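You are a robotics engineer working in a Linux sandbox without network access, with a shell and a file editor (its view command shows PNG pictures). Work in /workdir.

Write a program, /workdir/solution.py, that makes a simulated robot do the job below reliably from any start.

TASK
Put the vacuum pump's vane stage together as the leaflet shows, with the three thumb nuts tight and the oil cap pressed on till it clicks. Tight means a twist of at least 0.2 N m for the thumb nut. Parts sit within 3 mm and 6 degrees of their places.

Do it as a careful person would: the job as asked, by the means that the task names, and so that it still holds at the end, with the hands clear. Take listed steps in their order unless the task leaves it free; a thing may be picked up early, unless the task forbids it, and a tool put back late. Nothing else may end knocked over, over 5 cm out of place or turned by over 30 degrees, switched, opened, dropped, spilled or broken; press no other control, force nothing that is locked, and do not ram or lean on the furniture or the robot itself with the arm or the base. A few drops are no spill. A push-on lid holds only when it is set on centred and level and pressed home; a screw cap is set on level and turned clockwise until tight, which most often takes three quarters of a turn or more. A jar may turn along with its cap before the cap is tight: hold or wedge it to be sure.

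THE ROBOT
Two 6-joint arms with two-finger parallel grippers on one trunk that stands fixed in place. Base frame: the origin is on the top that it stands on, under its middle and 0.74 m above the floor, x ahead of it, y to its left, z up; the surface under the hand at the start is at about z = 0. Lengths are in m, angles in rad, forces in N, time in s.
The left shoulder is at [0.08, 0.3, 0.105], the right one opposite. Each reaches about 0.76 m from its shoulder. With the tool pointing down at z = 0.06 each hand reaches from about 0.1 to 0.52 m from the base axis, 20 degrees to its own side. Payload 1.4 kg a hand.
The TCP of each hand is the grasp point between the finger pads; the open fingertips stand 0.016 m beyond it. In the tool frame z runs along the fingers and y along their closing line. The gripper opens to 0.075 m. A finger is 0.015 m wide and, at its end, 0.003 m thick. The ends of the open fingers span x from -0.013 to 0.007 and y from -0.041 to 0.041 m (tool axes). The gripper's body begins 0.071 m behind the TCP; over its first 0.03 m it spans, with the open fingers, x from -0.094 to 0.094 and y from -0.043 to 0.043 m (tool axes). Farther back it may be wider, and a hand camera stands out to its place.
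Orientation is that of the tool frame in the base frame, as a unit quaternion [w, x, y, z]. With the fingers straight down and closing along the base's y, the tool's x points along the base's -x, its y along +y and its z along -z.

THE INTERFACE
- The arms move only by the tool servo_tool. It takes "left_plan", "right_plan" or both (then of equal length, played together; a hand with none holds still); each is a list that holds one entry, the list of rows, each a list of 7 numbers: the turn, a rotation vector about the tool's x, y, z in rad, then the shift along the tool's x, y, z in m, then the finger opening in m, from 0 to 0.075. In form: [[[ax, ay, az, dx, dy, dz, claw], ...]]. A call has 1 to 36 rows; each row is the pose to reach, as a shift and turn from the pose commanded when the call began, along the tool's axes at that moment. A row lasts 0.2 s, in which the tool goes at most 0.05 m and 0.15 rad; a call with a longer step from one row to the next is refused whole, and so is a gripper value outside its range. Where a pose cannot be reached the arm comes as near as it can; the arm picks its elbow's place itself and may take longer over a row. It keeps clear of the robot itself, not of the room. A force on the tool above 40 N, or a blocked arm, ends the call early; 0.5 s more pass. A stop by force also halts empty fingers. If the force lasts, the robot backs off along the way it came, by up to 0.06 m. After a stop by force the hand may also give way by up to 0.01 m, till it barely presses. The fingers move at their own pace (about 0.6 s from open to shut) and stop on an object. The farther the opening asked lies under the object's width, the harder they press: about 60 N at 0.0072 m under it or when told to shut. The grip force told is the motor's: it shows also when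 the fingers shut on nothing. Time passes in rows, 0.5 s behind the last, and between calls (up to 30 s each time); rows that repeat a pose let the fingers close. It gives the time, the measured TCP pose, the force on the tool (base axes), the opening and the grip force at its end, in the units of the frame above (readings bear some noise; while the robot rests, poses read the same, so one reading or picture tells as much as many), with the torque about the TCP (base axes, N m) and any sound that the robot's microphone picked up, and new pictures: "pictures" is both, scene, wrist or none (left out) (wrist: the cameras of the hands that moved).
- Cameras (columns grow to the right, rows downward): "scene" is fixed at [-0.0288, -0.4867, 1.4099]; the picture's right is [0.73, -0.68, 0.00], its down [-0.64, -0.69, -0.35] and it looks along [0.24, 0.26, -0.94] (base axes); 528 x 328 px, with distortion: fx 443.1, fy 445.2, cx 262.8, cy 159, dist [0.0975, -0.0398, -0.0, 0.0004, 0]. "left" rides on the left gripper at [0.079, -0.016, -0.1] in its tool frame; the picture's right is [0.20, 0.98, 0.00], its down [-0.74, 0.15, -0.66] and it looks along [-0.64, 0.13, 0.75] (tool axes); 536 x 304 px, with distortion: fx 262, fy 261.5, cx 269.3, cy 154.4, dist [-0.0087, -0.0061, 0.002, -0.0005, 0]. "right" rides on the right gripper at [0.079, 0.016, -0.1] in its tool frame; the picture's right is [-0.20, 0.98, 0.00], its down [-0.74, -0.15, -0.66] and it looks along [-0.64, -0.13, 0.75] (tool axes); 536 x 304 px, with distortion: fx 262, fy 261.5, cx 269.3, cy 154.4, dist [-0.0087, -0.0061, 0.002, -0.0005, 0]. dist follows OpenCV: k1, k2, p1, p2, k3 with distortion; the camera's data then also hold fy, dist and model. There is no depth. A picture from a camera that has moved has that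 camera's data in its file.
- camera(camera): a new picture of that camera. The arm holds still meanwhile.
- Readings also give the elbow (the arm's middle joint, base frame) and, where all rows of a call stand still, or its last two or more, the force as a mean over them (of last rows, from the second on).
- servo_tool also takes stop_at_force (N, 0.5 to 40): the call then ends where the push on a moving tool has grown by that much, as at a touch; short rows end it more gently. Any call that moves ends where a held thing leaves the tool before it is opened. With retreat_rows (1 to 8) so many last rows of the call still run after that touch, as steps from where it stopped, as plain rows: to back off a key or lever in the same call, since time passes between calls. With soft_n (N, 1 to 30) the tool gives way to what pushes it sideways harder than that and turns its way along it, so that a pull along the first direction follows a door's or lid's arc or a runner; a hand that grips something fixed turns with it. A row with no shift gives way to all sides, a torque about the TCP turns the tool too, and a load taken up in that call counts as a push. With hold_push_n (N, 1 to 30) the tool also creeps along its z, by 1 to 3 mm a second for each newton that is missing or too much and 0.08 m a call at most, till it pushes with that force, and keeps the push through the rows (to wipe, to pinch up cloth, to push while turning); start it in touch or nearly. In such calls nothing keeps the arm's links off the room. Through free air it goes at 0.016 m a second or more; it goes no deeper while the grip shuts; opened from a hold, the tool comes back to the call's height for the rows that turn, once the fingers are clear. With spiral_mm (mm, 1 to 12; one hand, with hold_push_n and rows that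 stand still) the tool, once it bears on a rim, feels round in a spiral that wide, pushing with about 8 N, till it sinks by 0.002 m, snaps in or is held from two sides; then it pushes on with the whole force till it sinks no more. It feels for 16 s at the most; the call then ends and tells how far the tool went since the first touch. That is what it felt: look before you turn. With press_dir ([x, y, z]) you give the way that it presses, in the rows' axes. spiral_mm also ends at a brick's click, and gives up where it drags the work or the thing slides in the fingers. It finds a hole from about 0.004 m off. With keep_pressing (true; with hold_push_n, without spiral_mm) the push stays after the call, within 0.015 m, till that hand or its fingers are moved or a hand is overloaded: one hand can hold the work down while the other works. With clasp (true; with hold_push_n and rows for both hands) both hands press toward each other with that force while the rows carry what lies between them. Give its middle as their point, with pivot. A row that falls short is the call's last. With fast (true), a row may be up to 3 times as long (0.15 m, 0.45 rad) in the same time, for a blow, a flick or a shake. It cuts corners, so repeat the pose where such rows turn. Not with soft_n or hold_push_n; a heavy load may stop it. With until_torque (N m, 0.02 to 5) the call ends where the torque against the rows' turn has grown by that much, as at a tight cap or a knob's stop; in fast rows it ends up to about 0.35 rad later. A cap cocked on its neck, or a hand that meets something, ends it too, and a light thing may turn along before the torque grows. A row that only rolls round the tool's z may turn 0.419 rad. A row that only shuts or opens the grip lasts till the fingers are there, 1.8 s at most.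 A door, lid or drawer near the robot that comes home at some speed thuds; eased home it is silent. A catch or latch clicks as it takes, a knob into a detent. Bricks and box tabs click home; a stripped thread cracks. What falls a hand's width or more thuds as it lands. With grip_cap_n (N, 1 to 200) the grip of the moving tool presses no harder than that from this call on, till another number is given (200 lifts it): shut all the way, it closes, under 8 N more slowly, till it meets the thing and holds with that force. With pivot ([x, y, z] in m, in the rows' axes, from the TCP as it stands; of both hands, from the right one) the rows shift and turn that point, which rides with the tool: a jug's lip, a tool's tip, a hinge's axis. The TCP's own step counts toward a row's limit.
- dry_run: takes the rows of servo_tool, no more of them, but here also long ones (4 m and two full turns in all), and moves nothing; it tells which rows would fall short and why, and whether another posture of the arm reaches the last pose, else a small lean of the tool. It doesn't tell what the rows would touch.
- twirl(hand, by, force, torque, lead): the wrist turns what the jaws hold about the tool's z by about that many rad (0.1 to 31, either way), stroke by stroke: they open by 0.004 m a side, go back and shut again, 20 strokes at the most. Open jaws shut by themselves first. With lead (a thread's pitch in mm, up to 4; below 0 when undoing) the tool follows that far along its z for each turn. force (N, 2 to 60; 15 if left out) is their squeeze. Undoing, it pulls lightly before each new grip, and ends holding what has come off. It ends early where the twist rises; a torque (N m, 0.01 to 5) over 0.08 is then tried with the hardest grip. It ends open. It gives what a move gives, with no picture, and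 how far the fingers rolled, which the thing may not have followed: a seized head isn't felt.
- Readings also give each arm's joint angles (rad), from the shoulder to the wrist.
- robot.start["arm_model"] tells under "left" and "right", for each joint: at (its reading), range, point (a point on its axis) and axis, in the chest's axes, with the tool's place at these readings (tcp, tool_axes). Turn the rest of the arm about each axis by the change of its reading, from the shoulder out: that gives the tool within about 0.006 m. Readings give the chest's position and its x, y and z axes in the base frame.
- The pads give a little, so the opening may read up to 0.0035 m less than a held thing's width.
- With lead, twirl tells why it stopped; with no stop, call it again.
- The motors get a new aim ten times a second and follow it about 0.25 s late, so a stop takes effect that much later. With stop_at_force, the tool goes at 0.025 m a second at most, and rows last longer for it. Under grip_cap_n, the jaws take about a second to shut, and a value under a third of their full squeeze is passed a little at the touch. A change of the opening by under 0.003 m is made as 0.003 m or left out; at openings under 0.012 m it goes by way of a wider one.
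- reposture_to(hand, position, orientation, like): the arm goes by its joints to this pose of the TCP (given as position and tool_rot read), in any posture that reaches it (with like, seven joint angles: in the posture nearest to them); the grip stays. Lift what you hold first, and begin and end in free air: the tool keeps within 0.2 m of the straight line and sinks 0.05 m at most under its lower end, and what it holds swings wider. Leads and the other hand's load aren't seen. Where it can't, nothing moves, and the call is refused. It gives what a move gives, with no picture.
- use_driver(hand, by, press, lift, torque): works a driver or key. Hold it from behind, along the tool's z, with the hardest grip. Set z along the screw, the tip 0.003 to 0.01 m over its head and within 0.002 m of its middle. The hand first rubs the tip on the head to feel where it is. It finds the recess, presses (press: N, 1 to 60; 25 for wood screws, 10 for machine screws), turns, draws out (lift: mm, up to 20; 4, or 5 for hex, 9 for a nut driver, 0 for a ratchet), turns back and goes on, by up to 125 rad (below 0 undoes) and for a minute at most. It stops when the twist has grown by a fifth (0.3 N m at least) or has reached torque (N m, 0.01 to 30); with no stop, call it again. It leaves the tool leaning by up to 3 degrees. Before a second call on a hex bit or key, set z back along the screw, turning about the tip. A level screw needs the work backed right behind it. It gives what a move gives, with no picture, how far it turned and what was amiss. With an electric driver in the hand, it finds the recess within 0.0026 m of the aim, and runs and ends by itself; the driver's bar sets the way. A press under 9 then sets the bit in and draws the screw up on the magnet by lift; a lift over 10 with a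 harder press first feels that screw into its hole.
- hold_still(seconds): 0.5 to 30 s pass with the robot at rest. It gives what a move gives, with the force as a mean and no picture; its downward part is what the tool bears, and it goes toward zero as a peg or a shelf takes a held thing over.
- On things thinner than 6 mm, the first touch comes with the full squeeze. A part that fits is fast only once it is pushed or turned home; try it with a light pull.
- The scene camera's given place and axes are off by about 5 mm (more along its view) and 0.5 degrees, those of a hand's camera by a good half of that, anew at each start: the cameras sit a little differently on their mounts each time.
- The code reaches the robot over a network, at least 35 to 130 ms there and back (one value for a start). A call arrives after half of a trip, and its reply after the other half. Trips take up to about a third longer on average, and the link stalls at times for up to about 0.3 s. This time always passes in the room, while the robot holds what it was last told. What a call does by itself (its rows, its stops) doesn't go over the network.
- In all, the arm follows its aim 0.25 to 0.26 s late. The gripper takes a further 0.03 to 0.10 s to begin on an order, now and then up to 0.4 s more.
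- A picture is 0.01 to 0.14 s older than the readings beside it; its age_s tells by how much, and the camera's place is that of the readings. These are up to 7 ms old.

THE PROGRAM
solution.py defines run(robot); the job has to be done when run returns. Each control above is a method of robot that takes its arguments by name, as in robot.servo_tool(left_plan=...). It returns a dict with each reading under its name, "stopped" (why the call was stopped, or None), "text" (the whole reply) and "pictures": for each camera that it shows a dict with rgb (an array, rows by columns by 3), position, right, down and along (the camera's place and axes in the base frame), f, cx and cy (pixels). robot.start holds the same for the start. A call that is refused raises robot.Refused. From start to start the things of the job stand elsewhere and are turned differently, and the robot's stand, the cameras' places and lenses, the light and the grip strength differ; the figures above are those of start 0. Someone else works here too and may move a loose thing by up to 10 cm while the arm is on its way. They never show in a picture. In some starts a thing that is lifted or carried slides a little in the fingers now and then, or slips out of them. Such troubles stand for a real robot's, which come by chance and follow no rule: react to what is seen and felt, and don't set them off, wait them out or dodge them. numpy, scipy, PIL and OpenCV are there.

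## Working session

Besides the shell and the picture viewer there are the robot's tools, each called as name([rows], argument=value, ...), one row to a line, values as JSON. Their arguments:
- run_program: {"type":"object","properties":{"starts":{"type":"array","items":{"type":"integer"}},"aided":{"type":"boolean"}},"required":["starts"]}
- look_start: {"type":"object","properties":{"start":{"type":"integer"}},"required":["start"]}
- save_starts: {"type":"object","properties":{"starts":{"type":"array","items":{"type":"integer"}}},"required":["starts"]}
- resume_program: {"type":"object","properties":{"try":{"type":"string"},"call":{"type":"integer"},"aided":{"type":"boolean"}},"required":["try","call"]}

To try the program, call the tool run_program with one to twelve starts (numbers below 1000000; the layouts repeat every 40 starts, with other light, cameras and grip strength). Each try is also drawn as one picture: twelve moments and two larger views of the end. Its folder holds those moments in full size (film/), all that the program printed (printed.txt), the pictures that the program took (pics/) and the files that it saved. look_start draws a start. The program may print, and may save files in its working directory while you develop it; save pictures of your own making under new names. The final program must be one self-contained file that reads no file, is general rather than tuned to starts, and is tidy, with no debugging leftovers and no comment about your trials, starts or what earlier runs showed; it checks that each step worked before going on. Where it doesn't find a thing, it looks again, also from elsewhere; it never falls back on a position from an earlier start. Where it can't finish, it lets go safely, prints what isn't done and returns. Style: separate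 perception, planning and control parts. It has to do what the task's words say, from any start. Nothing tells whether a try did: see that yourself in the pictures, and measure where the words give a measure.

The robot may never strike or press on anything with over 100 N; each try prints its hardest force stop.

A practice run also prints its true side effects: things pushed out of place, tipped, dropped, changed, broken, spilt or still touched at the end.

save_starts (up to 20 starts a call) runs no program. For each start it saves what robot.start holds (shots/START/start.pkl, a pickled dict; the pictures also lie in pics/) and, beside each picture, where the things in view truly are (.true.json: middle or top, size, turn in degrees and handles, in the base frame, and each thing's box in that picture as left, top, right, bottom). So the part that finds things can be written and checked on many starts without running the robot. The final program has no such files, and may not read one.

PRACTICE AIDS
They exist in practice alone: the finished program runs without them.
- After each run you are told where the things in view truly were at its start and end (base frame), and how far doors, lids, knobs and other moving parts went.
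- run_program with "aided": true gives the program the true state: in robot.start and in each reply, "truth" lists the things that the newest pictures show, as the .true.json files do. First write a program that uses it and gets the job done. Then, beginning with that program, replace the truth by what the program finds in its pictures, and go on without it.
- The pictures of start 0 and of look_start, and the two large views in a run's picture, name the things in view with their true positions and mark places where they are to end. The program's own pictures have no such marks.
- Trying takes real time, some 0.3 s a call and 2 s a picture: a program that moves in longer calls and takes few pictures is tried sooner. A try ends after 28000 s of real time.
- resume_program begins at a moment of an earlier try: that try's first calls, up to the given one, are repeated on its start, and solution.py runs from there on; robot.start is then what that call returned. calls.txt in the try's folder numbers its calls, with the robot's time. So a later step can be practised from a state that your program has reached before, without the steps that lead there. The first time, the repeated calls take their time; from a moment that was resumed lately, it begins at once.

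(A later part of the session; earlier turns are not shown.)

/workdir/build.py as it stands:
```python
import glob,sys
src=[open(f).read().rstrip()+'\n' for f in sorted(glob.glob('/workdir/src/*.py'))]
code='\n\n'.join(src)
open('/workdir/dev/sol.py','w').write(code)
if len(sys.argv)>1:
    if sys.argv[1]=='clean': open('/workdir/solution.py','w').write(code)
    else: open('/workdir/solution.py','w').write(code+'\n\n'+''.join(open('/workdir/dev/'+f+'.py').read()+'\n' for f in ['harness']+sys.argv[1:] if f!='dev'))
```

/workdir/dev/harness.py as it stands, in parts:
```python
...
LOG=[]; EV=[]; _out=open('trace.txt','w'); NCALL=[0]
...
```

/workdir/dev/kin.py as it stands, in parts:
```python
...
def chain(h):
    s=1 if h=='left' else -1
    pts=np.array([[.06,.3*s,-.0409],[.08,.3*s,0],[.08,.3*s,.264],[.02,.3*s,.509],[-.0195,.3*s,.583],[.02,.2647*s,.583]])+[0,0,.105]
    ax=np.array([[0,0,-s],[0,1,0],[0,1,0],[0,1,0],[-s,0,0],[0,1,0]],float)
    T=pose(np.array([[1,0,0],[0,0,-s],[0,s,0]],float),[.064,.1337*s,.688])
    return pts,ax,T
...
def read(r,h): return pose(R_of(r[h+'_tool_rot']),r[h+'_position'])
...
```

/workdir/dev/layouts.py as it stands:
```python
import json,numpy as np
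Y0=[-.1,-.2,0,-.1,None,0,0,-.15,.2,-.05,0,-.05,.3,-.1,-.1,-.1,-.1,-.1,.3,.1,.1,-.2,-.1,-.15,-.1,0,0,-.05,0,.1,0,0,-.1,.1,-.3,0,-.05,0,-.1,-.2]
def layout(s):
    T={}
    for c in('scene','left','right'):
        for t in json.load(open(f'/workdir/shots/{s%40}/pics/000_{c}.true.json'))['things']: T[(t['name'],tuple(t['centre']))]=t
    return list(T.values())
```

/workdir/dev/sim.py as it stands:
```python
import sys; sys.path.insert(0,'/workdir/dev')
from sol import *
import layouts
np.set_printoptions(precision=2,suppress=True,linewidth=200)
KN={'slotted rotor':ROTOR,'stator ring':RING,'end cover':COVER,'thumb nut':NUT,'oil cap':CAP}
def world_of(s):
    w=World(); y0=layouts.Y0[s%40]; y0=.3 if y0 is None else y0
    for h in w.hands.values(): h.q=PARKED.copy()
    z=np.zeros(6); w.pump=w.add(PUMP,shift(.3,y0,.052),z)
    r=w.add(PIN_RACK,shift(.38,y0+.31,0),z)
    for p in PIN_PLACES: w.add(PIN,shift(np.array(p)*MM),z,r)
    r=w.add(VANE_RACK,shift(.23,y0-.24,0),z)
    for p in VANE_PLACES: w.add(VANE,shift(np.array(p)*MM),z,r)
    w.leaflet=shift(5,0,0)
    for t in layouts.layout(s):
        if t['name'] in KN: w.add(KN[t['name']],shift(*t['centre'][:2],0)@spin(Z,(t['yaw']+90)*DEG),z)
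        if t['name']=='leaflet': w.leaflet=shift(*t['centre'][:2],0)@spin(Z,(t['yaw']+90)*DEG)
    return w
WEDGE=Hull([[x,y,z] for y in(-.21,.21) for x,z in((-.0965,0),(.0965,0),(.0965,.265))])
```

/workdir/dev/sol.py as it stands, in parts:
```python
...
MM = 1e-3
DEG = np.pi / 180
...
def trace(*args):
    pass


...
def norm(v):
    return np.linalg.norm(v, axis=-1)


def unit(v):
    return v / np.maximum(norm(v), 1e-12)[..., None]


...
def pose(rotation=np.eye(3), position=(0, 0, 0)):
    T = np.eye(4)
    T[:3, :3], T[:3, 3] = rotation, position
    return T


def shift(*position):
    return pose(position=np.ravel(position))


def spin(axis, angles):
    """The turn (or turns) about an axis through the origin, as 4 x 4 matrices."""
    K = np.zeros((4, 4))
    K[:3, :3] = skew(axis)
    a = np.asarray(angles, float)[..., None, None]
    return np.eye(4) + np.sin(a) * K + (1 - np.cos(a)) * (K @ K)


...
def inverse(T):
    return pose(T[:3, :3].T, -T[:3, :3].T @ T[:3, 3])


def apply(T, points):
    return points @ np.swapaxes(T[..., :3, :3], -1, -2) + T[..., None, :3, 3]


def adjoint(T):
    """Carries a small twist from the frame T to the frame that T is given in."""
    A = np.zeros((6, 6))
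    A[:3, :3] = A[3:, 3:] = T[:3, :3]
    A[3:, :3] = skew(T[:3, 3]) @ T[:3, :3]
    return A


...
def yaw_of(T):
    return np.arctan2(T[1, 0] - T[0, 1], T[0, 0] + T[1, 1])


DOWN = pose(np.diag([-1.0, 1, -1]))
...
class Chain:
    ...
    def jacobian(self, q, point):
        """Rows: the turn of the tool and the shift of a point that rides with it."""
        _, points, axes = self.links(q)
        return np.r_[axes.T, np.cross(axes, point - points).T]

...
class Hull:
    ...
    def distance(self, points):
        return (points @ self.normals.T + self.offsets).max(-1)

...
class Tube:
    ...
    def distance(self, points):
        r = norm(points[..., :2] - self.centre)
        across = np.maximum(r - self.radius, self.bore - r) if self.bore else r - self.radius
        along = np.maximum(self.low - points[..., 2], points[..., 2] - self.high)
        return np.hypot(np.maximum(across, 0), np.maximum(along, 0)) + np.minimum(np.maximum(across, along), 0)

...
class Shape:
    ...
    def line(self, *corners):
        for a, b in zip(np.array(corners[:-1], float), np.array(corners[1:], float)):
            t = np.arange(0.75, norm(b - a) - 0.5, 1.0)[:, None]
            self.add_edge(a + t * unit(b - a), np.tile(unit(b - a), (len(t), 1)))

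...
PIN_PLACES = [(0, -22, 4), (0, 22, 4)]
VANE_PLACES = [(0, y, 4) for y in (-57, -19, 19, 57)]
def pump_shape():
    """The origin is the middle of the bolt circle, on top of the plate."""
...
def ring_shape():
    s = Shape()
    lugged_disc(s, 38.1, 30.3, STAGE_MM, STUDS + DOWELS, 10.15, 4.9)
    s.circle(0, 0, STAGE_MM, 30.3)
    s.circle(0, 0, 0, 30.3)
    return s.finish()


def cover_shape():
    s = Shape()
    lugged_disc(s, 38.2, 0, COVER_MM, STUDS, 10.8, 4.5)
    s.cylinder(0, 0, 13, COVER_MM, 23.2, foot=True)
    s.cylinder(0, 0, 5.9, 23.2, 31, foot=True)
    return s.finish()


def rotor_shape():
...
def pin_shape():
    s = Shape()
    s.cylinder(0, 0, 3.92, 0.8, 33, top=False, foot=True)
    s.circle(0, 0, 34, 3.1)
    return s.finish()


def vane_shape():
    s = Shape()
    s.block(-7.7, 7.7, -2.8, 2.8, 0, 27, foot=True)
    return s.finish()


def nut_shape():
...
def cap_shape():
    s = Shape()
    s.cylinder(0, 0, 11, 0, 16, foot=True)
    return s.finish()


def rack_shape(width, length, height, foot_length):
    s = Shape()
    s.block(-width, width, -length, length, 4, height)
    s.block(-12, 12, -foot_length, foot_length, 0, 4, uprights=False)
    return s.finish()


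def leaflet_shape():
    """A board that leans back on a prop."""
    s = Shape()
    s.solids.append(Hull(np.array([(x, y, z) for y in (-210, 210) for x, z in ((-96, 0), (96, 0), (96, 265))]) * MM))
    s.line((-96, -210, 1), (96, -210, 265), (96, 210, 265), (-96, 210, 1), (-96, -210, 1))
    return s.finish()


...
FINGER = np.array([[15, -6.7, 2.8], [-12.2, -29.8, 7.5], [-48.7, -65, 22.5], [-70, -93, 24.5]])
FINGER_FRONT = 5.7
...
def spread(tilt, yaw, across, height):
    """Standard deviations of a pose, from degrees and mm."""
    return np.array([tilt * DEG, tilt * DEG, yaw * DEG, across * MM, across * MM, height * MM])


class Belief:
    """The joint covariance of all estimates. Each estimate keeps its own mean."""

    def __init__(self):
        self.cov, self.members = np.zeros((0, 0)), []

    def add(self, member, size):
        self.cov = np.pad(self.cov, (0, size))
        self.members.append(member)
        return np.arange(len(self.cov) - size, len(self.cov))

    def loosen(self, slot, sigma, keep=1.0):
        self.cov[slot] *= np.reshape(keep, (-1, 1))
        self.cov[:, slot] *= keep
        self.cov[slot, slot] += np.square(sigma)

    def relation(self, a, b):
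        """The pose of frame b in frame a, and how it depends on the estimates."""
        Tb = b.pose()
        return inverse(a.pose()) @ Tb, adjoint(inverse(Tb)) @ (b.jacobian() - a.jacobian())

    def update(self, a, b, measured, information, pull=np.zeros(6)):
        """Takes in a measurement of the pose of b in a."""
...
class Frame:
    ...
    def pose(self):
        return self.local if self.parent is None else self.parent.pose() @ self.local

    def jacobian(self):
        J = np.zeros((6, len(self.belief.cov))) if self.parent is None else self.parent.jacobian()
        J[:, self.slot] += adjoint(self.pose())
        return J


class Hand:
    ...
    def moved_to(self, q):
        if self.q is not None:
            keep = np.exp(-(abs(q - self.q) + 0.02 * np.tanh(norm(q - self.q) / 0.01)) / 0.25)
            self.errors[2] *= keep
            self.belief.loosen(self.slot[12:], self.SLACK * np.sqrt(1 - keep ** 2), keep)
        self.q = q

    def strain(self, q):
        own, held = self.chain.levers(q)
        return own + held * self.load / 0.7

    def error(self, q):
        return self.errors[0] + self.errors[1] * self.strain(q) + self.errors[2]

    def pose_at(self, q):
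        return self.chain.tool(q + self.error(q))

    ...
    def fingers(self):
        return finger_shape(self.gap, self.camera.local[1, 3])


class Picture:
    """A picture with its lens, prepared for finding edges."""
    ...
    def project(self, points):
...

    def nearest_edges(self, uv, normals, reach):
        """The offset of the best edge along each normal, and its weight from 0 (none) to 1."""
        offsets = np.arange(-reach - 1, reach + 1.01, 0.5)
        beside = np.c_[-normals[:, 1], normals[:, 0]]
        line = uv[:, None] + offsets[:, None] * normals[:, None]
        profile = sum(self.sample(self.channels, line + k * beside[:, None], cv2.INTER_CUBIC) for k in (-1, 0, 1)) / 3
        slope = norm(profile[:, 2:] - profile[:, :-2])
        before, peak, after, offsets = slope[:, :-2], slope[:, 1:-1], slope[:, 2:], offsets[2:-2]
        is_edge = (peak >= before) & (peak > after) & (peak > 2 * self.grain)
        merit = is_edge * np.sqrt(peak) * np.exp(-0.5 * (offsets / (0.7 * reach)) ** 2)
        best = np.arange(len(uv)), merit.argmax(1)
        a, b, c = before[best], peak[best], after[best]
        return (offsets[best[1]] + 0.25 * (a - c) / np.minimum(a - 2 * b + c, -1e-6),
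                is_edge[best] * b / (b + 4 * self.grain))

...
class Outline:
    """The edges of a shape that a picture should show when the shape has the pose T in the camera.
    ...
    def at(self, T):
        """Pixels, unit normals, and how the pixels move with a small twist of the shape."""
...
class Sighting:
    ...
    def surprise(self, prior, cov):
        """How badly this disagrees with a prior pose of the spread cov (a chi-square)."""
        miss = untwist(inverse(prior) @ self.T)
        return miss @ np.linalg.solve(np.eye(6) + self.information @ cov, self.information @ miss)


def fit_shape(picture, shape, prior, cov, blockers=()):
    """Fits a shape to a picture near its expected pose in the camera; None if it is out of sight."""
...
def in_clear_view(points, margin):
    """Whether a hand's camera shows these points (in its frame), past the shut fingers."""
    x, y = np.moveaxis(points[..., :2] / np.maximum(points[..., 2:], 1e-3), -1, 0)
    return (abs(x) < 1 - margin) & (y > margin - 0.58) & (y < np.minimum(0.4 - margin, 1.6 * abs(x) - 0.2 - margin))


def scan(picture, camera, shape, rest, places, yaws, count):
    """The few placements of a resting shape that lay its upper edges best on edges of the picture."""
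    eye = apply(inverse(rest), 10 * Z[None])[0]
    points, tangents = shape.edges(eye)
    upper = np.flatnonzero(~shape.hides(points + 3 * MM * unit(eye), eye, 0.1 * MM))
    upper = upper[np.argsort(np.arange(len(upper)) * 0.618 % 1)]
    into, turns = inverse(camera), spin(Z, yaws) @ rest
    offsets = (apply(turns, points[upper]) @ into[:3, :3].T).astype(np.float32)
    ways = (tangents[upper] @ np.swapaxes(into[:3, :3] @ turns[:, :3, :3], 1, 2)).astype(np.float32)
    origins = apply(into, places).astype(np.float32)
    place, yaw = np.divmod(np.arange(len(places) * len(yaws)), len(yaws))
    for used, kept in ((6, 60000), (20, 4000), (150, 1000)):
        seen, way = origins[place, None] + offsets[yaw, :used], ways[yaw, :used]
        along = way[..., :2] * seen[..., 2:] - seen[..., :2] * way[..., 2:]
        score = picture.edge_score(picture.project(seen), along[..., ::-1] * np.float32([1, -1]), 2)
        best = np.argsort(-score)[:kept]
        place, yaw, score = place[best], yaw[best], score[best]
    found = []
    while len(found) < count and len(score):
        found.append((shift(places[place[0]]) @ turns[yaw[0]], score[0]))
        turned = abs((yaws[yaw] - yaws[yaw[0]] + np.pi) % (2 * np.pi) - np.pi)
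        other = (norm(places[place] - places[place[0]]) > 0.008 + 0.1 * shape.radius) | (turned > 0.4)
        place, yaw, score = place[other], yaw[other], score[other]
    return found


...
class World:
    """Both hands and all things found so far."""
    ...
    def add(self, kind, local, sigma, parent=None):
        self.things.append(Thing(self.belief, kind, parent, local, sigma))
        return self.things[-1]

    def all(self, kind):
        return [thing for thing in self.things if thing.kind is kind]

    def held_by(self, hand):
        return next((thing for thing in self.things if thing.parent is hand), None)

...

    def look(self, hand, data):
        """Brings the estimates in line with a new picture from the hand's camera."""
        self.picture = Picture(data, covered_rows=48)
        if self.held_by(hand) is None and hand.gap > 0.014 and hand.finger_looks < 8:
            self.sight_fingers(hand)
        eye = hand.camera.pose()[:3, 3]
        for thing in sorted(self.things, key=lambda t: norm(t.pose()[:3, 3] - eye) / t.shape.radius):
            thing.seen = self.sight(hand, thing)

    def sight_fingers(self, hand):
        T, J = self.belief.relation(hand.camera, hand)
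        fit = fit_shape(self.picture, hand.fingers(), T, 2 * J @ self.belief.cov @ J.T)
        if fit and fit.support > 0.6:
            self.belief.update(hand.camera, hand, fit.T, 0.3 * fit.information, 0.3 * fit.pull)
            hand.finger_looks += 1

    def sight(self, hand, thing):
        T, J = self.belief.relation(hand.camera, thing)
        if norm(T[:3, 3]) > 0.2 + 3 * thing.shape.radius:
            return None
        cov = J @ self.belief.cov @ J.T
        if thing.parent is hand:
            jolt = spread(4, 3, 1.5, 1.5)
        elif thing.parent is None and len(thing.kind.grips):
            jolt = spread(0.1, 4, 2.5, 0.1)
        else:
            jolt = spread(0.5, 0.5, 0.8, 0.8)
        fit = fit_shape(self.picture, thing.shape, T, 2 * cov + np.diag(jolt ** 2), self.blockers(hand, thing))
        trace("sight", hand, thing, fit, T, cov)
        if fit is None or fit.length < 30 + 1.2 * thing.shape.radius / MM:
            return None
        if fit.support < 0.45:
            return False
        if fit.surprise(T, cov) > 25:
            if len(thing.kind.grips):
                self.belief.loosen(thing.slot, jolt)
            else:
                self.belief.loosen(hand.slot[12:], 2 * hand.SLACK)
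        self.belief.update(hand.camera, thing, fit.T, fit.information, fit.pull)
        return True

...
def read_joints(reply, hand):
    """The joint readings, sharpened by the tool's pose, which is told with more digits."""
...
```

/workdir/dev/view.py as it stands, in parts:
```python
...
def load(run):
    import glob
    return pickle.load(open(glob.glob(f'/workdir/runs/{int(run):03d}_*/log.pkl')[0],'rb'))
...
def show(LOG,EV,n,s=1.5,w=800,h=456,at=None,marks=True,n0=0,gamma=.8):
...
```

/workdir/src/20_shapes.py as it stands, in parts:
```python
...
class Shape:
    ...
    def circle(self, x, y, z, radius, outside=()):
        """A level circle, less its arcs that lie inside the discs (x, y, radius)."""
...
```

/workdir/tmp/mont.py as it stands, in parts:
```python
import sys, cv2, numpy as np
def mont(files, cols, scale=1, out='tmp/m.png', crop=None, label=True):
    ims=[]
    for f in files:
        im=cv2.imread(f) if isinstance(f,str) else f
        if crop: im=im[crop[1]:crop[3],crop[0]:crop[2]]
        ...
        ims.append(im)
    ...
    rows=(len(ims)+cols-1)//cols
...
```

```bash
cd /workdir && cat > src/25_kinds.py <<'E'
ALL_ROUND = np.arange(0, 360, 15)
PITCHES = (-20, -10, 0, 10, 20, 30, 40, 50)


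def pinches(yaws, width, floor, top, at=(0, 0), cost=0.0, pitches=PITCHES):
    """Ways to pinch a thing from above between two heights: (tool pose in the thing, width, cost).
    The fingers close level, across the yaw, and may lean about their closing line."""
    found = []
    for yaw, pitch in itertools.product(np.asarray(yaws) * DEG, np.asarray(pitches) * DEG):
        beyond = ((top - floor) / 2 - FINGER_FRONT * abs(np.sin(pitch))) / np.cos(pitch)
        tool = (shift(np.array([*at, (top + floor) / 2]) * MM) @ spin(Z, yaw) @ spin(Y, -pitch) @ DOWN
                @ shift(0, 0, (beyond - FINGER[0, 0]) * MM))
        found.append((tool, width * MM, cost + 2 * (pitch - 10 * DEG) ** 2))
    return found


def any_colour(r, g, b):
    return r >= 0


def brass(r, g, b):
    return (g > 1.12 * b) & (r > g) & (g > 0.7 * r)


def red(r, g, b):
    return r > 1.3 * g


class Kind:
    """A kind of thing: its shape, the turns about its axis that change nothing, its grips, its
    weight in kg, and the colour of its middle."""

    def __init__(self, name, shape, turns=(0,), grips=(), weight=0.0, colour=any_colour):
        self.name, self.shape, self.weight, self.colour = name, shape, weight, colour
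        self.turns = spin(Z, np.asarray(turns) * DEG)
        self.round = len(turns) > 4
        self.height = shape.corners[:, 2].max()
        self.standing = shift(0, 0, -shape.corners[:, 2].min().round(2) * (shape.corners[:, 2].min() < -0.01))
        self.grips, self.widths, self.costs = (np.array([grip[k] for grip in grips]) for k in range(3))


LEAFLET = Kind("leaflet", leaflet_shape())
PUMP = Kind("pump base", pump_shape())
PIN_RACK = Kind("pin rack", rack_shape(15, 38, 14.8, 60), (0, 180))
VANE_RACK = Kind("vane rack", rack_shape(16, 74, 12.5, 94), (0, 180))
PIN = Kind("dowel pin", pin_shape(), ALL_ROUND, pinches(ALL_ROUND, 8, 19, 34))
ROTOR = Kind("rotor", rotor_shape(), (0, 90, 180, 270),
             pinches([a for a in ALL_ROUND if 20 < a % 90 < 70], 52, 10, 28), 0.25)
RING = Kind("stator ring", ring_shape(), grips=[
    grip for a in (30, 90, 150, 165, 180, 195, 210, 270, 330)
    for grip in pinches((a - 90, a + 90), 7.8, 15, 28, (34.2 * np.cos(a * DEG), 34.2 * np.sin(a * DEG)))], weight=0.3)
VANE = Kind("vane", vane_shape(), (0, 180), pinches((0, 180), 5.6, 17, 27) + pinches((90, 270), 15.4, 17, 27, cost=1.5))
COVER = Kind("end cover", cover_shape(), (0, 120, 240), pinches(ALL_ROUND, 26, 11, 23), 0.2)
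NUT = Kind("thumb nut", nut_shape(), ALL_ROUND, pinches(ALL_ROUND, 26, 9, 22), colour=brass)
CAP = Kind("oil cap", cap_shape(), ALL_ROUND, pinches(ALL_ROUND, 22, 4, 16), colour=red)
CONTENTS = {PIN_RACK: (PIN, PIN_PLACES), VANE_RACK: (VANE, VANE_PLACES)}
E
python - <<'E'
p='/workdir/src/25_kinds.py'; s=open(p).read()
s=s.replace("shift(0, 0, -shape.corners[:, 2].min().round(2) * (shape.corners[:, 2].min() < -0.01))","shift(0, 0, max(0.0, -shape.corners[:, 2].min()))")
open(p,'w').write(s)
p='/workdir/src/30_perception.py'; s=open(p).read()
s=s.replace('''class Belief:''','''def seen_from(T, sigma):
    """Standard deviations along the base's axes, told along the axes of the pose T."""
    return np.sqrt(np.square(sigma).reshape(2, 3) @ T[:3, :3] ** 2).ravel()


class Belief:''')
s=s.replace('''    def jacobian(self):
        J = np.zeros((6, len(self.belief.cov)))
        by_joint = self.chain.jacobian(self.q + self.error(self.q), np.zeros(3))
        J[:, self.slot] = np.c_[by_joint, by_joint * self.strain(self.q), by_joint]
        return J
''','''    def jacobian(self, q=None):
        q = self.q if q is None else q
        J = np.zeros((6, len(self.belief.cov)))
        by_joint = self.chain.jacobian(q + self.error(q), np.zeros(3))
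        J[:, self.slot] = np.c_[by_joint, by_joint * self.strain(q), by_joint]
        return J

    def doubt(self, q, frame):
        """The standard deviation of the TCP's place against a frame, with the joints at q."""
        J = (adjoint(inverse(self.pose_at(q))) @ (frame.jacobian() - self.jacobian(q)))[3:]
        return np.sqrt(np.trace(J @ self.belief.cov @ J.T))
''')
s=s.replace('''    def nearest_edges(''','''    def colours(self, points):
        """Red, green and blue around each of some points that are given in the camera's frame."""
        u, v = np.clip(self.project(points) + 0.5, 0, self.size - 1).astype(int).T
        return cv2.GaussianBlur(self.rgb, (0, 0), 3)[v, u].T

    def nearest_edges(''')
open(p,'w').write(s)
p='/workdir/src/35_world.py'; s=open(p).read()
a=s.index("    def look(self")
s=s[:a]+'''    def look(self, hand, data):
        """Brings the estimates in line with a new picture from the hand's camera."""
        self.picture = Picture(data, covered_rows=48)
        if self.held_by(hand) is None and hand.gap > 0.014 and hand.finger_looks < 8:
            self.sight_fingers(hand)
        eye = hand.camera.pose()[:3, 3]
        for thing in sorted(self.things, key=lambda t: norm(t.pose()[:3, 3] - eye) / min(t.shape.radius, 0.1)):
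            thing.seen = self.sight(hand, thing, overview=eye[2] > 0.33)

    def sight_fingers(self, hand):
        T, J = self.belief.relation(hand.camera, hand)
        fit = fit_shape(self.picture, hand.fingers(), T, 2 * J @ self.belief.cov @ J.T)
        if fit and fit.support > 0.6:
            self.belief.update(hand.camera, hand, fit.T, 0.3 * fit.information, 0.3 * fit.pull)
            hand.finger_looks += 1

    def sight(self, hand, thing, overview):
        """Fits a known thing to the newest picture. Tells whether it is there; None if that doesn't show."""
        T, J = self.belief.relation(hand.camera, thing)
        cov = J @ self.belief.cov @ J.T
        doubt = np.sqrt(np.trace(cov[3:, 3:]))
        if overview:
            if thing.parent is not None or norm(T[:3, 3]) > 0.65 or doubt > 1.5 * thing.shape.radius:
                return None
        elif thing.kind is LEAFLET or norm(T[:3, 3]) > 0.22 + 3 * thing.shape.radius:
            return None
        if thing.parent is hand:
            jolt = spread(4, 3, 1.5, 1.5)
        elif thing.parent is None and len(thing.kind.grips):
            jolt = seen_from(thing.pose(), spread(0.1, 4, 2.5, 0.1))
        else:
            jolt = spread(0.5, 0.5, 0.8, 0.8)
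        fit = fit_shape(self.picture, thing.shape, T, 2 * cov + np.diag(jolt ** 2), self.blockers(hand, thing))
        trace("sight", hand, thing, fit, T, cov)
        if fit is None or fit.length < 30 + min(1.2 * thing.shape.radius / MM, 150):
            return None
        if fit.support < (0.7 if doubt > 0.01 else 0.45):
            return False
        if fit.surprise(T, cov) > 25:
            if len(thing.kind.grips):
                self.belief.loosen(thing.slot, jolt)
            else:
                self.belief.loosen(hand.slot[12:], 2 * hand.SLACK)
        trust = 0.2 if overview else 1.0
        self.belief.update(hand.camera, thing, fit.T, trust * fit.information, trust * fit.pull)
        return True

    def discover(self, hand, kind):
        """Adds a thing of the kind if the newest picture shows one on the table that isn't known yet."""
        camera, shape = hand.camera.pose(), kind.shape
        blockers, fits = self.blockers(hand), []
        for T in self.candidates(camera, kind):
            prior = inverse(camera) @ T
            ray = np.r_[0, 0, 0, unit(inverse(prior)[:3, 3])] * 0.012
            cov = np.diag(seen_from(T, spread(2.5, 3, 2 + 10 * shape.radius, 0.1)) ** 2) + np.outer(ray, ray)
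            fit = fit_shape(self.picture, shape, prior, cov, blockers)
            if fit is not None and self.is_convincing(kind, fit) and not self.may_be_known(hand, kind, fit):
                fits.append((fit.support, fit, T))
        if not fits:
            return None
        _, fit, T = max(fits, key=lambda f: f[0])
        thing = self.add(kind, T, seen_from(T, spread(0.05, 0.1 if kind.round else 20, 50, 0.2)))
        self.belief.update(hand.camera, thing, fit.T, 0.2 * fit.information, 0.2 * fit.pull)
        thing.seen = True
        trace("found", kind.name, fit.support, fit.length, thing.pose()[:2, 3] / MM, yaw_of(thing.pose()) / DEG)
        if kind in CONTENTS:
            content, places = CONTENTS[kind]
            for place in places:
                self.add(content, shift(np.array(place) * MM), spread(0.7, 1, 0.4, 0.2), thing)
        return thing

    def candidates(self, camera, kind):
        """Rough poses on the table at which the newest picture may show a thing of the kind."""
        if kind is LEAFLET:
            places = np.mgrid[0.3:0.75:0.008, -0.7:0.7:0.008, 0:1].reshape(3, -1).T
            return scan(self.picture, camera, kind.shape, kind.standing, places, np.arange(-0.6, 0.6, 0.03), 8)
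        places = np.mgrid[-0.05:0.72:0.004, -0.85:0.85:0.004, 0:1].reshape(3, -1).T
        middles = apply(inverse(camera), places + apply(kind.standing, kind.shape.middle[None]))
        places = places[in_clear_view(middles, 0.03) & (norm(middles) < 0.62) & kind.colour(*self.picture.colours(middles))]
        for thing in self.things:
            places = places[thing.shape.distance(apply(inverse(thing.pose()), places + 3 * MM * Z)) > 4 * MM]
        yaws = np.zeros(1) if kind.round else np.arange(0, 2 * np.pi / len(kind.turns), 4.5 * MM / kind.shape.radius)
        return scan(self.picture, camera, kind.shape, kind.standing, places, yaws, 8) if len(places) else []

    def is_convincing(self, kind, fit):
        if kind is LEAFLET:
            return fit.support > 0.86 and fit.length > 200
        corners = apply(fit.T, kind.shape.corners)
        return (fit.support > 0.7 and in_clear_view(corners, -0.02).mean() > 0.9
                and fit.length > 0.8 * Outline(self.picture, kind.shape, fit.T).length)

    def may_be_known(self, hand, kind, fit):
        for thing in self.all(kind):
            T, J = self.belief.relation(hand.camera, thing)
            if not thing.fitted and fit.surprise(T, J @ self.belief.cov @ J.T + np.diag(spread(5, 5, 4, 4) ** 2)) < 16:
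                return True
        return False
'''
open(p,'w').write(s)
p='/workdir/src/30_perception.py'; s=open(p).read()
s=s.replace("found.append((shift(places[place[0]]) @ turns[yaw[0]], score[0]))","found.append(shift(places[place[0]]) @ turns[yaw[0]])")
s=s.replace("while len(found) < count and len(score):","while len(found) < count and len(place):")
s=s.replace("place, yaw, score = place[best], yaw[best], score[best]","place, yaw = place[best], yaw[best]").replace("place, yaw, score = place[other], yaw[other], score[other]","place, yaw = place[other], yaw[other]")
open(p,'w').write(s)
E
python build.py; cat > tmp/det.py <<'E'
import sys,pickle,time,glob; sys.path.insert(0,'/workdir/dev')
from sim import *
import sol
def truthset(s,LOG):
    w=world_of(s)
    if s==1: w.leaflet=shift(.58,-.357,0)@spin(Z,-11*DEG)
    w.add(LEAFLET,w.leaflet,np.zeros(6))
    for n,k,r in LOG:
        for t in r.get('truth',[]) if isinstance(r,dict) else []:
            if t['name']=='thumb nut' and all(norm(o.pose()[:2,3]-t['centre'][:2])>.01 for o in w.all(NUT)): w.add(NUT,shift(*t['centre'][:2],0),np.zeros(6))
            if t['name']=='oil cap' and not w.all(CAP): w.add(CAP,shift(*t['centre'][:2],0),np.zeros(6))
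    return w
NEED={PUMP:1,LEAFLET:1,RING:1,COVER:1,VANE_RACK:1,PIN_RACK:1,ROTOR:1,NUT:3,CAP:1}
for d in sys.argv[1:]:
    s=int(d.split('start')[1]); LOG,EV=pickle.load(open(d+'/log.pkl','rb')); tw=truthset(s,LOG); w=World(); t0=time.time(); o=[]; views=0
    for n,(name,k,r) in enumerate(LOG):
        for h in w.hands.values():
            if h.name+'_position' in r: h.moved_to(read_joints(r,h)); h.gap=r[h.name+'_finger_gap']
        for c,p in (r.get('pictures') or {}).items():
            if c=='scene' or n==0: continue
            h=w.hands[c]; w.look(h,p)
            if h.gap>.01: continue
            views+=1
            for kind,cnt in NEED.items():
                while len(w.all(kind))<cnt:
                    t=w.discover(h,kind)
                    if t is None: break
                    t.view=views
    for t in w.things:
        if t.parent is None:
            true=min(tw.all(t.kind),key=lambda o:norm(o.pose()[:2,3]-t.pose()[:2,3])); dy=min(abs(yaw_of(inverse(true.pose()@u)@t.pose())) for u in t.kind.turns)/DEG
            o.append(f"{t.name[-4:]}@{t.view}:{norm(true.pose()[:2,3]-t.pose()[:2,3])*1e3:.0f}"+('' if t.kind.round or dy<3 else f'/{dy:.0f}deg'))
    print(s,round(time.time()-t0),*o,'MISSING',[k.name for k,c in NEED.items() if len(w.all(k))<c],flush=True)
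E
python tmp/det.py runs/015_start{1,6,9,14} & python tmp/det.py runs/015_start{18,23,27,34}; wait
```

```text
18 20 flet@1:13 over@1:12  nut@1:7  nut@1:6 base@2:9 ring@2:11/59deg rack@2:15  cap@2:14 rack@4:487/89deg otor@6:14  nut@6:10 MISSING []
1 27 rack@1:319/89deg rack@1:13 otor@1:17  nut@1:14  nut@1:16  cap@1:15 ring@2:14 base@3:17 flet@3:22  nut@4:22 over@9:19 MISSING []
23 25 ring@1:29 rack@1:19  nut@1:24  cap@1:19 otor@2:13/3deg flet@3:37 over@3:41  nut@3:26 base@4:24 rack@5:31  nut@5:32 MISSING []
6 25 base@1:11 flet@1:13 rack@1:546  nut@1:13  nut@1:15  cap@1:13 ring@2:8 over@3:10  nut@3:12 otor@8:7 MISSING ['vane rack']
27 27 base@1:5 flet@1:496/14deg  nut@1:2 ring@2:4  cap@2:5 rack@3:542  nut@3:5 otor@7:5 over@9:11 MISSING ['vane rack', 'thumb nut']
9 21 base@1:8 ring@1:9 over@1:8 otor@1:18  nut@1:7  cap@1:12 rack@2:15 flet@3:19  nut@3:11  nut@3:13 rack@9:10 MISSING []
14 24 flet@1:9 ring@1:12 otor@1:6  nut@1:6  nut@1:8  nut@1:7  cap@1:5 over@2:8 rack@2:20 rack@3:8 base@7:5 MISSING []
34 26 flet@1:11 rack@1:6 otor@1:1  cap@1:6 base@2:4  nut@2:1  nut@2:2 rack@4:962/89deg  nut@6:4 ring@7:15 MISSING ['end cover']
```

```bash
cd /workdir && python - <<'E'
s=open('tmp/det.py').read()
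s=s.replace("                    t.view=views\n","""                    t.view=views
                    true=min(tw.all(t.kind),key=lambda o:norm(o.pose()[:2,3]-t.pose()[:2,3])); dy=min(abs(yaw_of(inverse(true.pose()@u)@t.pose())) for u in t.kind.turns)/DEG
                    if norm(true.pose()[:2,3]-t.pose()[:2,3])>.07 or (dy>10 and not kind.round):
                        im=p['rgb'][:,:,::-1].copy(); T=inverse(h.camera.pose())@t.pose()
                        for u in Outline(w.picture,t.shape,T,w.blockers(h,t)).at(T)[0]: cv2.circle(im,(int(u[0]),int(u[1])),0,(255,0,255),-1)
                        cv2.putText(im,f'{s} {kind.name} {LAST[1]:.2f} {LAST[2]:.0f}',(4,296),0,.55,(0,255,255),2); cv2.imwrite(f'tmp/bad_{s}_{n}_{kind.name[:4]}.png',im)
""").replace("for d in sys.argv","LAST=[]\ndef tr(what,*a):\n    if what=='found': LAST[:]=a\nsol.trace=tr\nfor d in sys.argv")
open('tmp/det.py','w').write(s)
E
rm -f tmp/bad_*; python tmp/det.py runs/015_start{1,6,18} >/dev/null & python tmp/det.py runs/015_start{27,34} >/dev/null; wait; python tmp/mont.py 3 1 tmp/a.png tmp/bad_*
```

```text
(no output)
```

View /workdir/tmp/a.png

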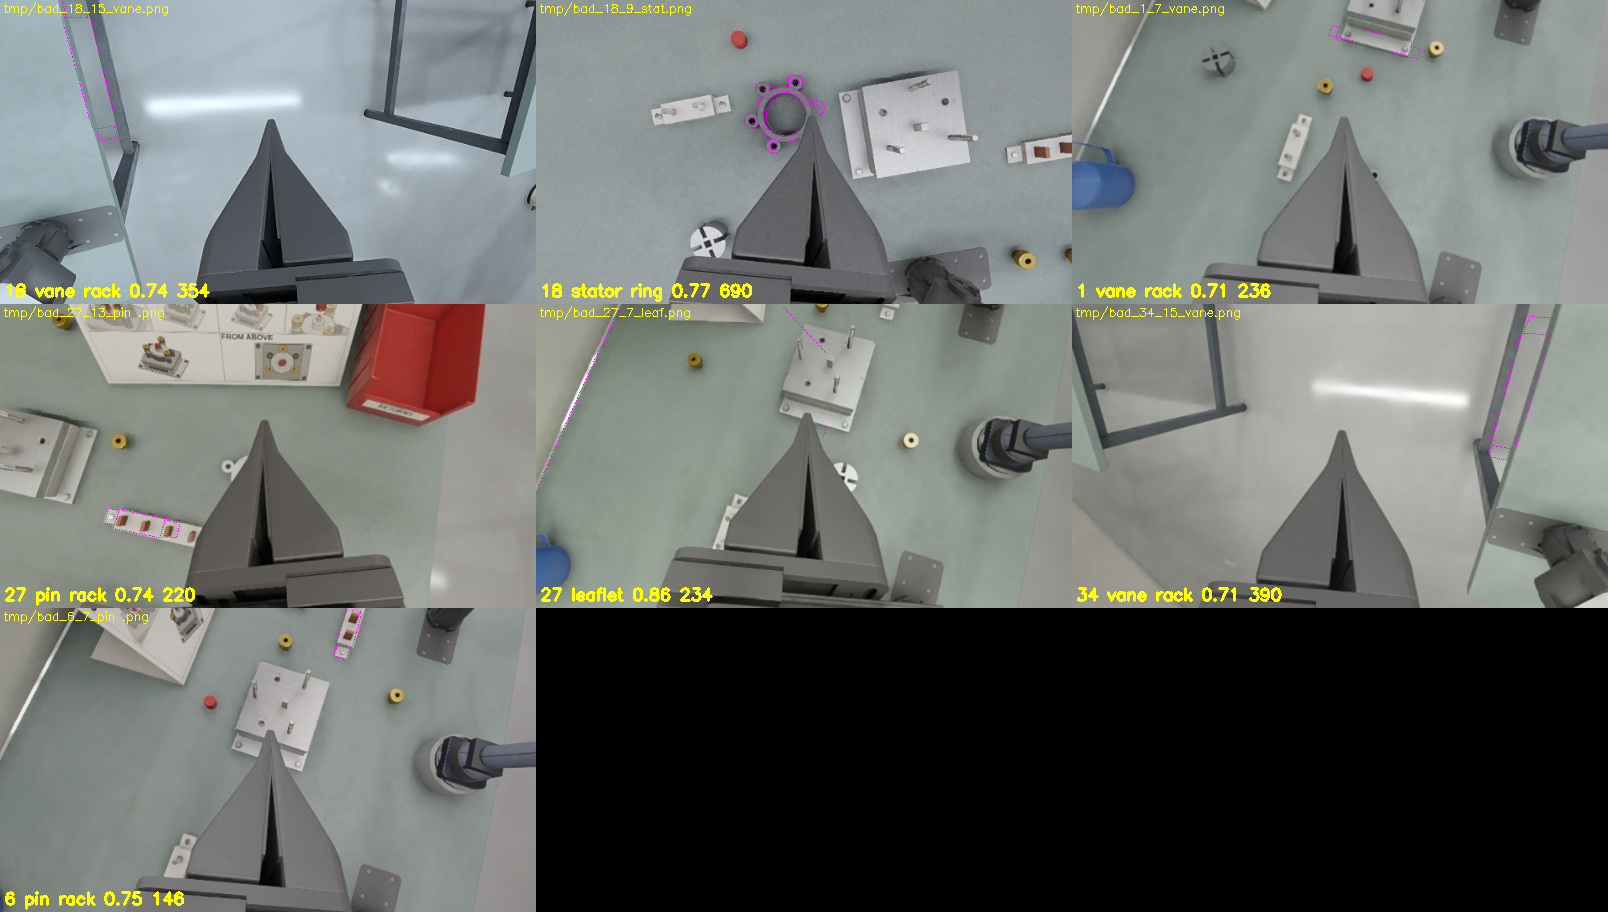

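```bash
cd /workdir && python - <<'E'
p='/workdir/src/25_kinds.py'; s=open(p).read()
s=s.replace('''def red(r, g, b):
    return r > 1.3 * g
''','''def red(r, g, b):
    return r > 1.3 * g


def brown(r, g, b):
    return r > 1.13 * g


def grey(r, g, b):
    return r < 1.1 * g
''')
s=s.replace('''    weight in kg, and the colour of its middle."""

    def __init__(self, name, shape, turns=(0,), grips=(), weight=0.0, colour=any_colour):
        self.name, self.shape, self.weight, self.colour = name, shape, weight, colour
''','''    weight in kg, and what a find must show: a share of its outline, and a colour at some spots."""

    def __init__(self, name, shape, turns=(0,), grips=(), weight=0.0, proof=0.7, colour=any_colour, spots=None):
        self.name, self.shape, self.weight, self.proof, self.colour = name, shape, weight, proof, colour
        self.spots = shape.middle[None] if spots is None else np.array(spots) * MM
''')
s=s.replace('Kind("leaflet", leaflet_shape())','Kind("leaflet", leaflet_shape(), proof=0.92)')
s=s.replace('rack_shape(15, 38, 14.8, 60), (0, 180))','rack_shape(15, 38, 14.8, 60), (0, 180), proof=0.82, colour=grey,\n                spots=[(0, y, 20) for y in range(-30, 31, 10)])')
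s=s.replace('rack_shape(16, 74, 12.5, 94), (0, 180))','rack_shape(16, 74, 12.5, 94), (0, 180), proof=0.74, colour=brown,\n                 spots=np.add(VANE_PLACES, (0, 0, 20)))')
s=s.replace('Kind("pump base", pump_shape())','Kind("pump base", pump_shape(), proof=0.75)')
open(p,'w').write(s)
p='/workdir/src/30_perception.py'; s=open(p).read()
s=s.replace("cv2.GaussianBlur(self.rgb, (0, 0), 3)[v, u].T","cv2.GaussianBlur(self.rgb, (0, 0), 2.5)[v, u].T")
open(p,'w').write(s)
p='/workdir/src/35_world.py'; s=open(p).read()
s=s.replace('''            if fit is not None and self.is_convincing(kind, fit) and not self.may_be_known(hand, kind, fit):
                fits.append((fit.support, fit, T))
        if not fits:
            return None
        _, fit, T = max(fits, key=lambda f: f[0])
        thing =''','''            fits += [(fit, T)] * (fit is not None)
        fits.sort(key=lambda f: -f[0].support)
        for k, (fit, T) in enumerate(fits):
            beaten = any(norm(better[:3, 3] - T[:3, 3]) < min(shape.radius, 0.04) for _, better in fits[:k])
            if not beaten and self.is_convincing(kind, fit) and not self.may_be_known(hand, kind, fit):
                return self.admit(hand, kind, fit, T)
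        return None

    def admit(self, hand, kind, fit, T):
        thing =''')
a=s.index("    def is_convincing"); b=s.index("    def may_be_known")
s=s[:a]+'''    def is_convincing(self, kind, fit):
        if fit.support < kind.proof or not kind.colour(*self.picture.colours(apply(fit.T, kind.spots))).all():
            return False
        if kind is LEAFLET:
            return fit.length > 200 and np.linalg.eigvalsh(fit.information[3:5, 3:5]).min() > (2 * MM) ** -2
        return (in_clear_view(apply(fit.T, kind.shape.corners), -0.02).mean() > 0.85
                and fit.length > 0.8 * Outline(self.picture, kind.shape, fit.T).length)

'''+s[b:]
s=s.replace('''        places = places[in_clear_view(middles, 0.03) & (norm(middles) < 0.62) & kind.colour(*self.picture.colours(middles))]
''','''        tinted = kind.colour(*self.picture.colours(middles)) if len(kind.spots) == 1 else True
        places = places[in_clear_view(middles, 0.03) & (norm(middles) < 0.62) & tinted]
''')
open(p,'w').write(s)
E
python build.py; rm -f tmp/bad_*; python tmp/det.py runs/015_start{1,6,9,14} & python tmp/det.py runs/015_start{18,23,27,34}; wait
```

```text
1 26 rack@1:13 otor@1:17  nut@1:14  nut@1:16  cap@1:15 ring@2:15 base@3:16 flet@3:20 rack@4:19  nut@4:21 over@9:19 MISSING []
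18 32 flet@1:10 over@1:15  nut@1:9  nut@1:7 base@2:8 rack@2:11  cap@2:11 otor@6:11  nut@6:10 rack@7:6 MISSING ['stator ring']
6 18 base@1:13 flet@1:17  nut@1:15  nut@1:17  cap@1:15 ring@2:9 rack@2:10 over@3:13 rack@3:15  nut@3:16 otor@8:7 MISSING []
23 26 ring@1:23 rack@1:13  nut@1:17  cap@1:13 otor@2:9 over@3:32  nut@3:18 base@4:17 flet@4:23 rack@5:24  nut@5:23 MISSING []
9 23 base@1:8 ring@1:10 over@1:8 otor@1:19  nut@1:6  cap@1:13 rack@2:16  nut@3:12  nut@3:14 flet@5:20 MISSING ['vane rack']
27 28 base@1:4  nut@1:2  nut@1:5 ring@2:5 rack@2:7  cap@2:5 flet@3:2  nut@3:4 otor@7:5 over@9:9 rack@9:2 MISSING []
14 30 flet@1:9 ring@1:11 otor@1:6  nut@1:7  nut@1:8  nut@1:7  cap@1:5 over@2:7 rack@3:8 base@7:5 rack@9:5 MISSING []
34 24 flet@1:4 rack@1:0 otor@1:1  cap@1:1 base@2:1 over@2:9  nut@2:1  nut@2:1  nut@6:2 ring@7:10 MISSING ['vane rack']
```

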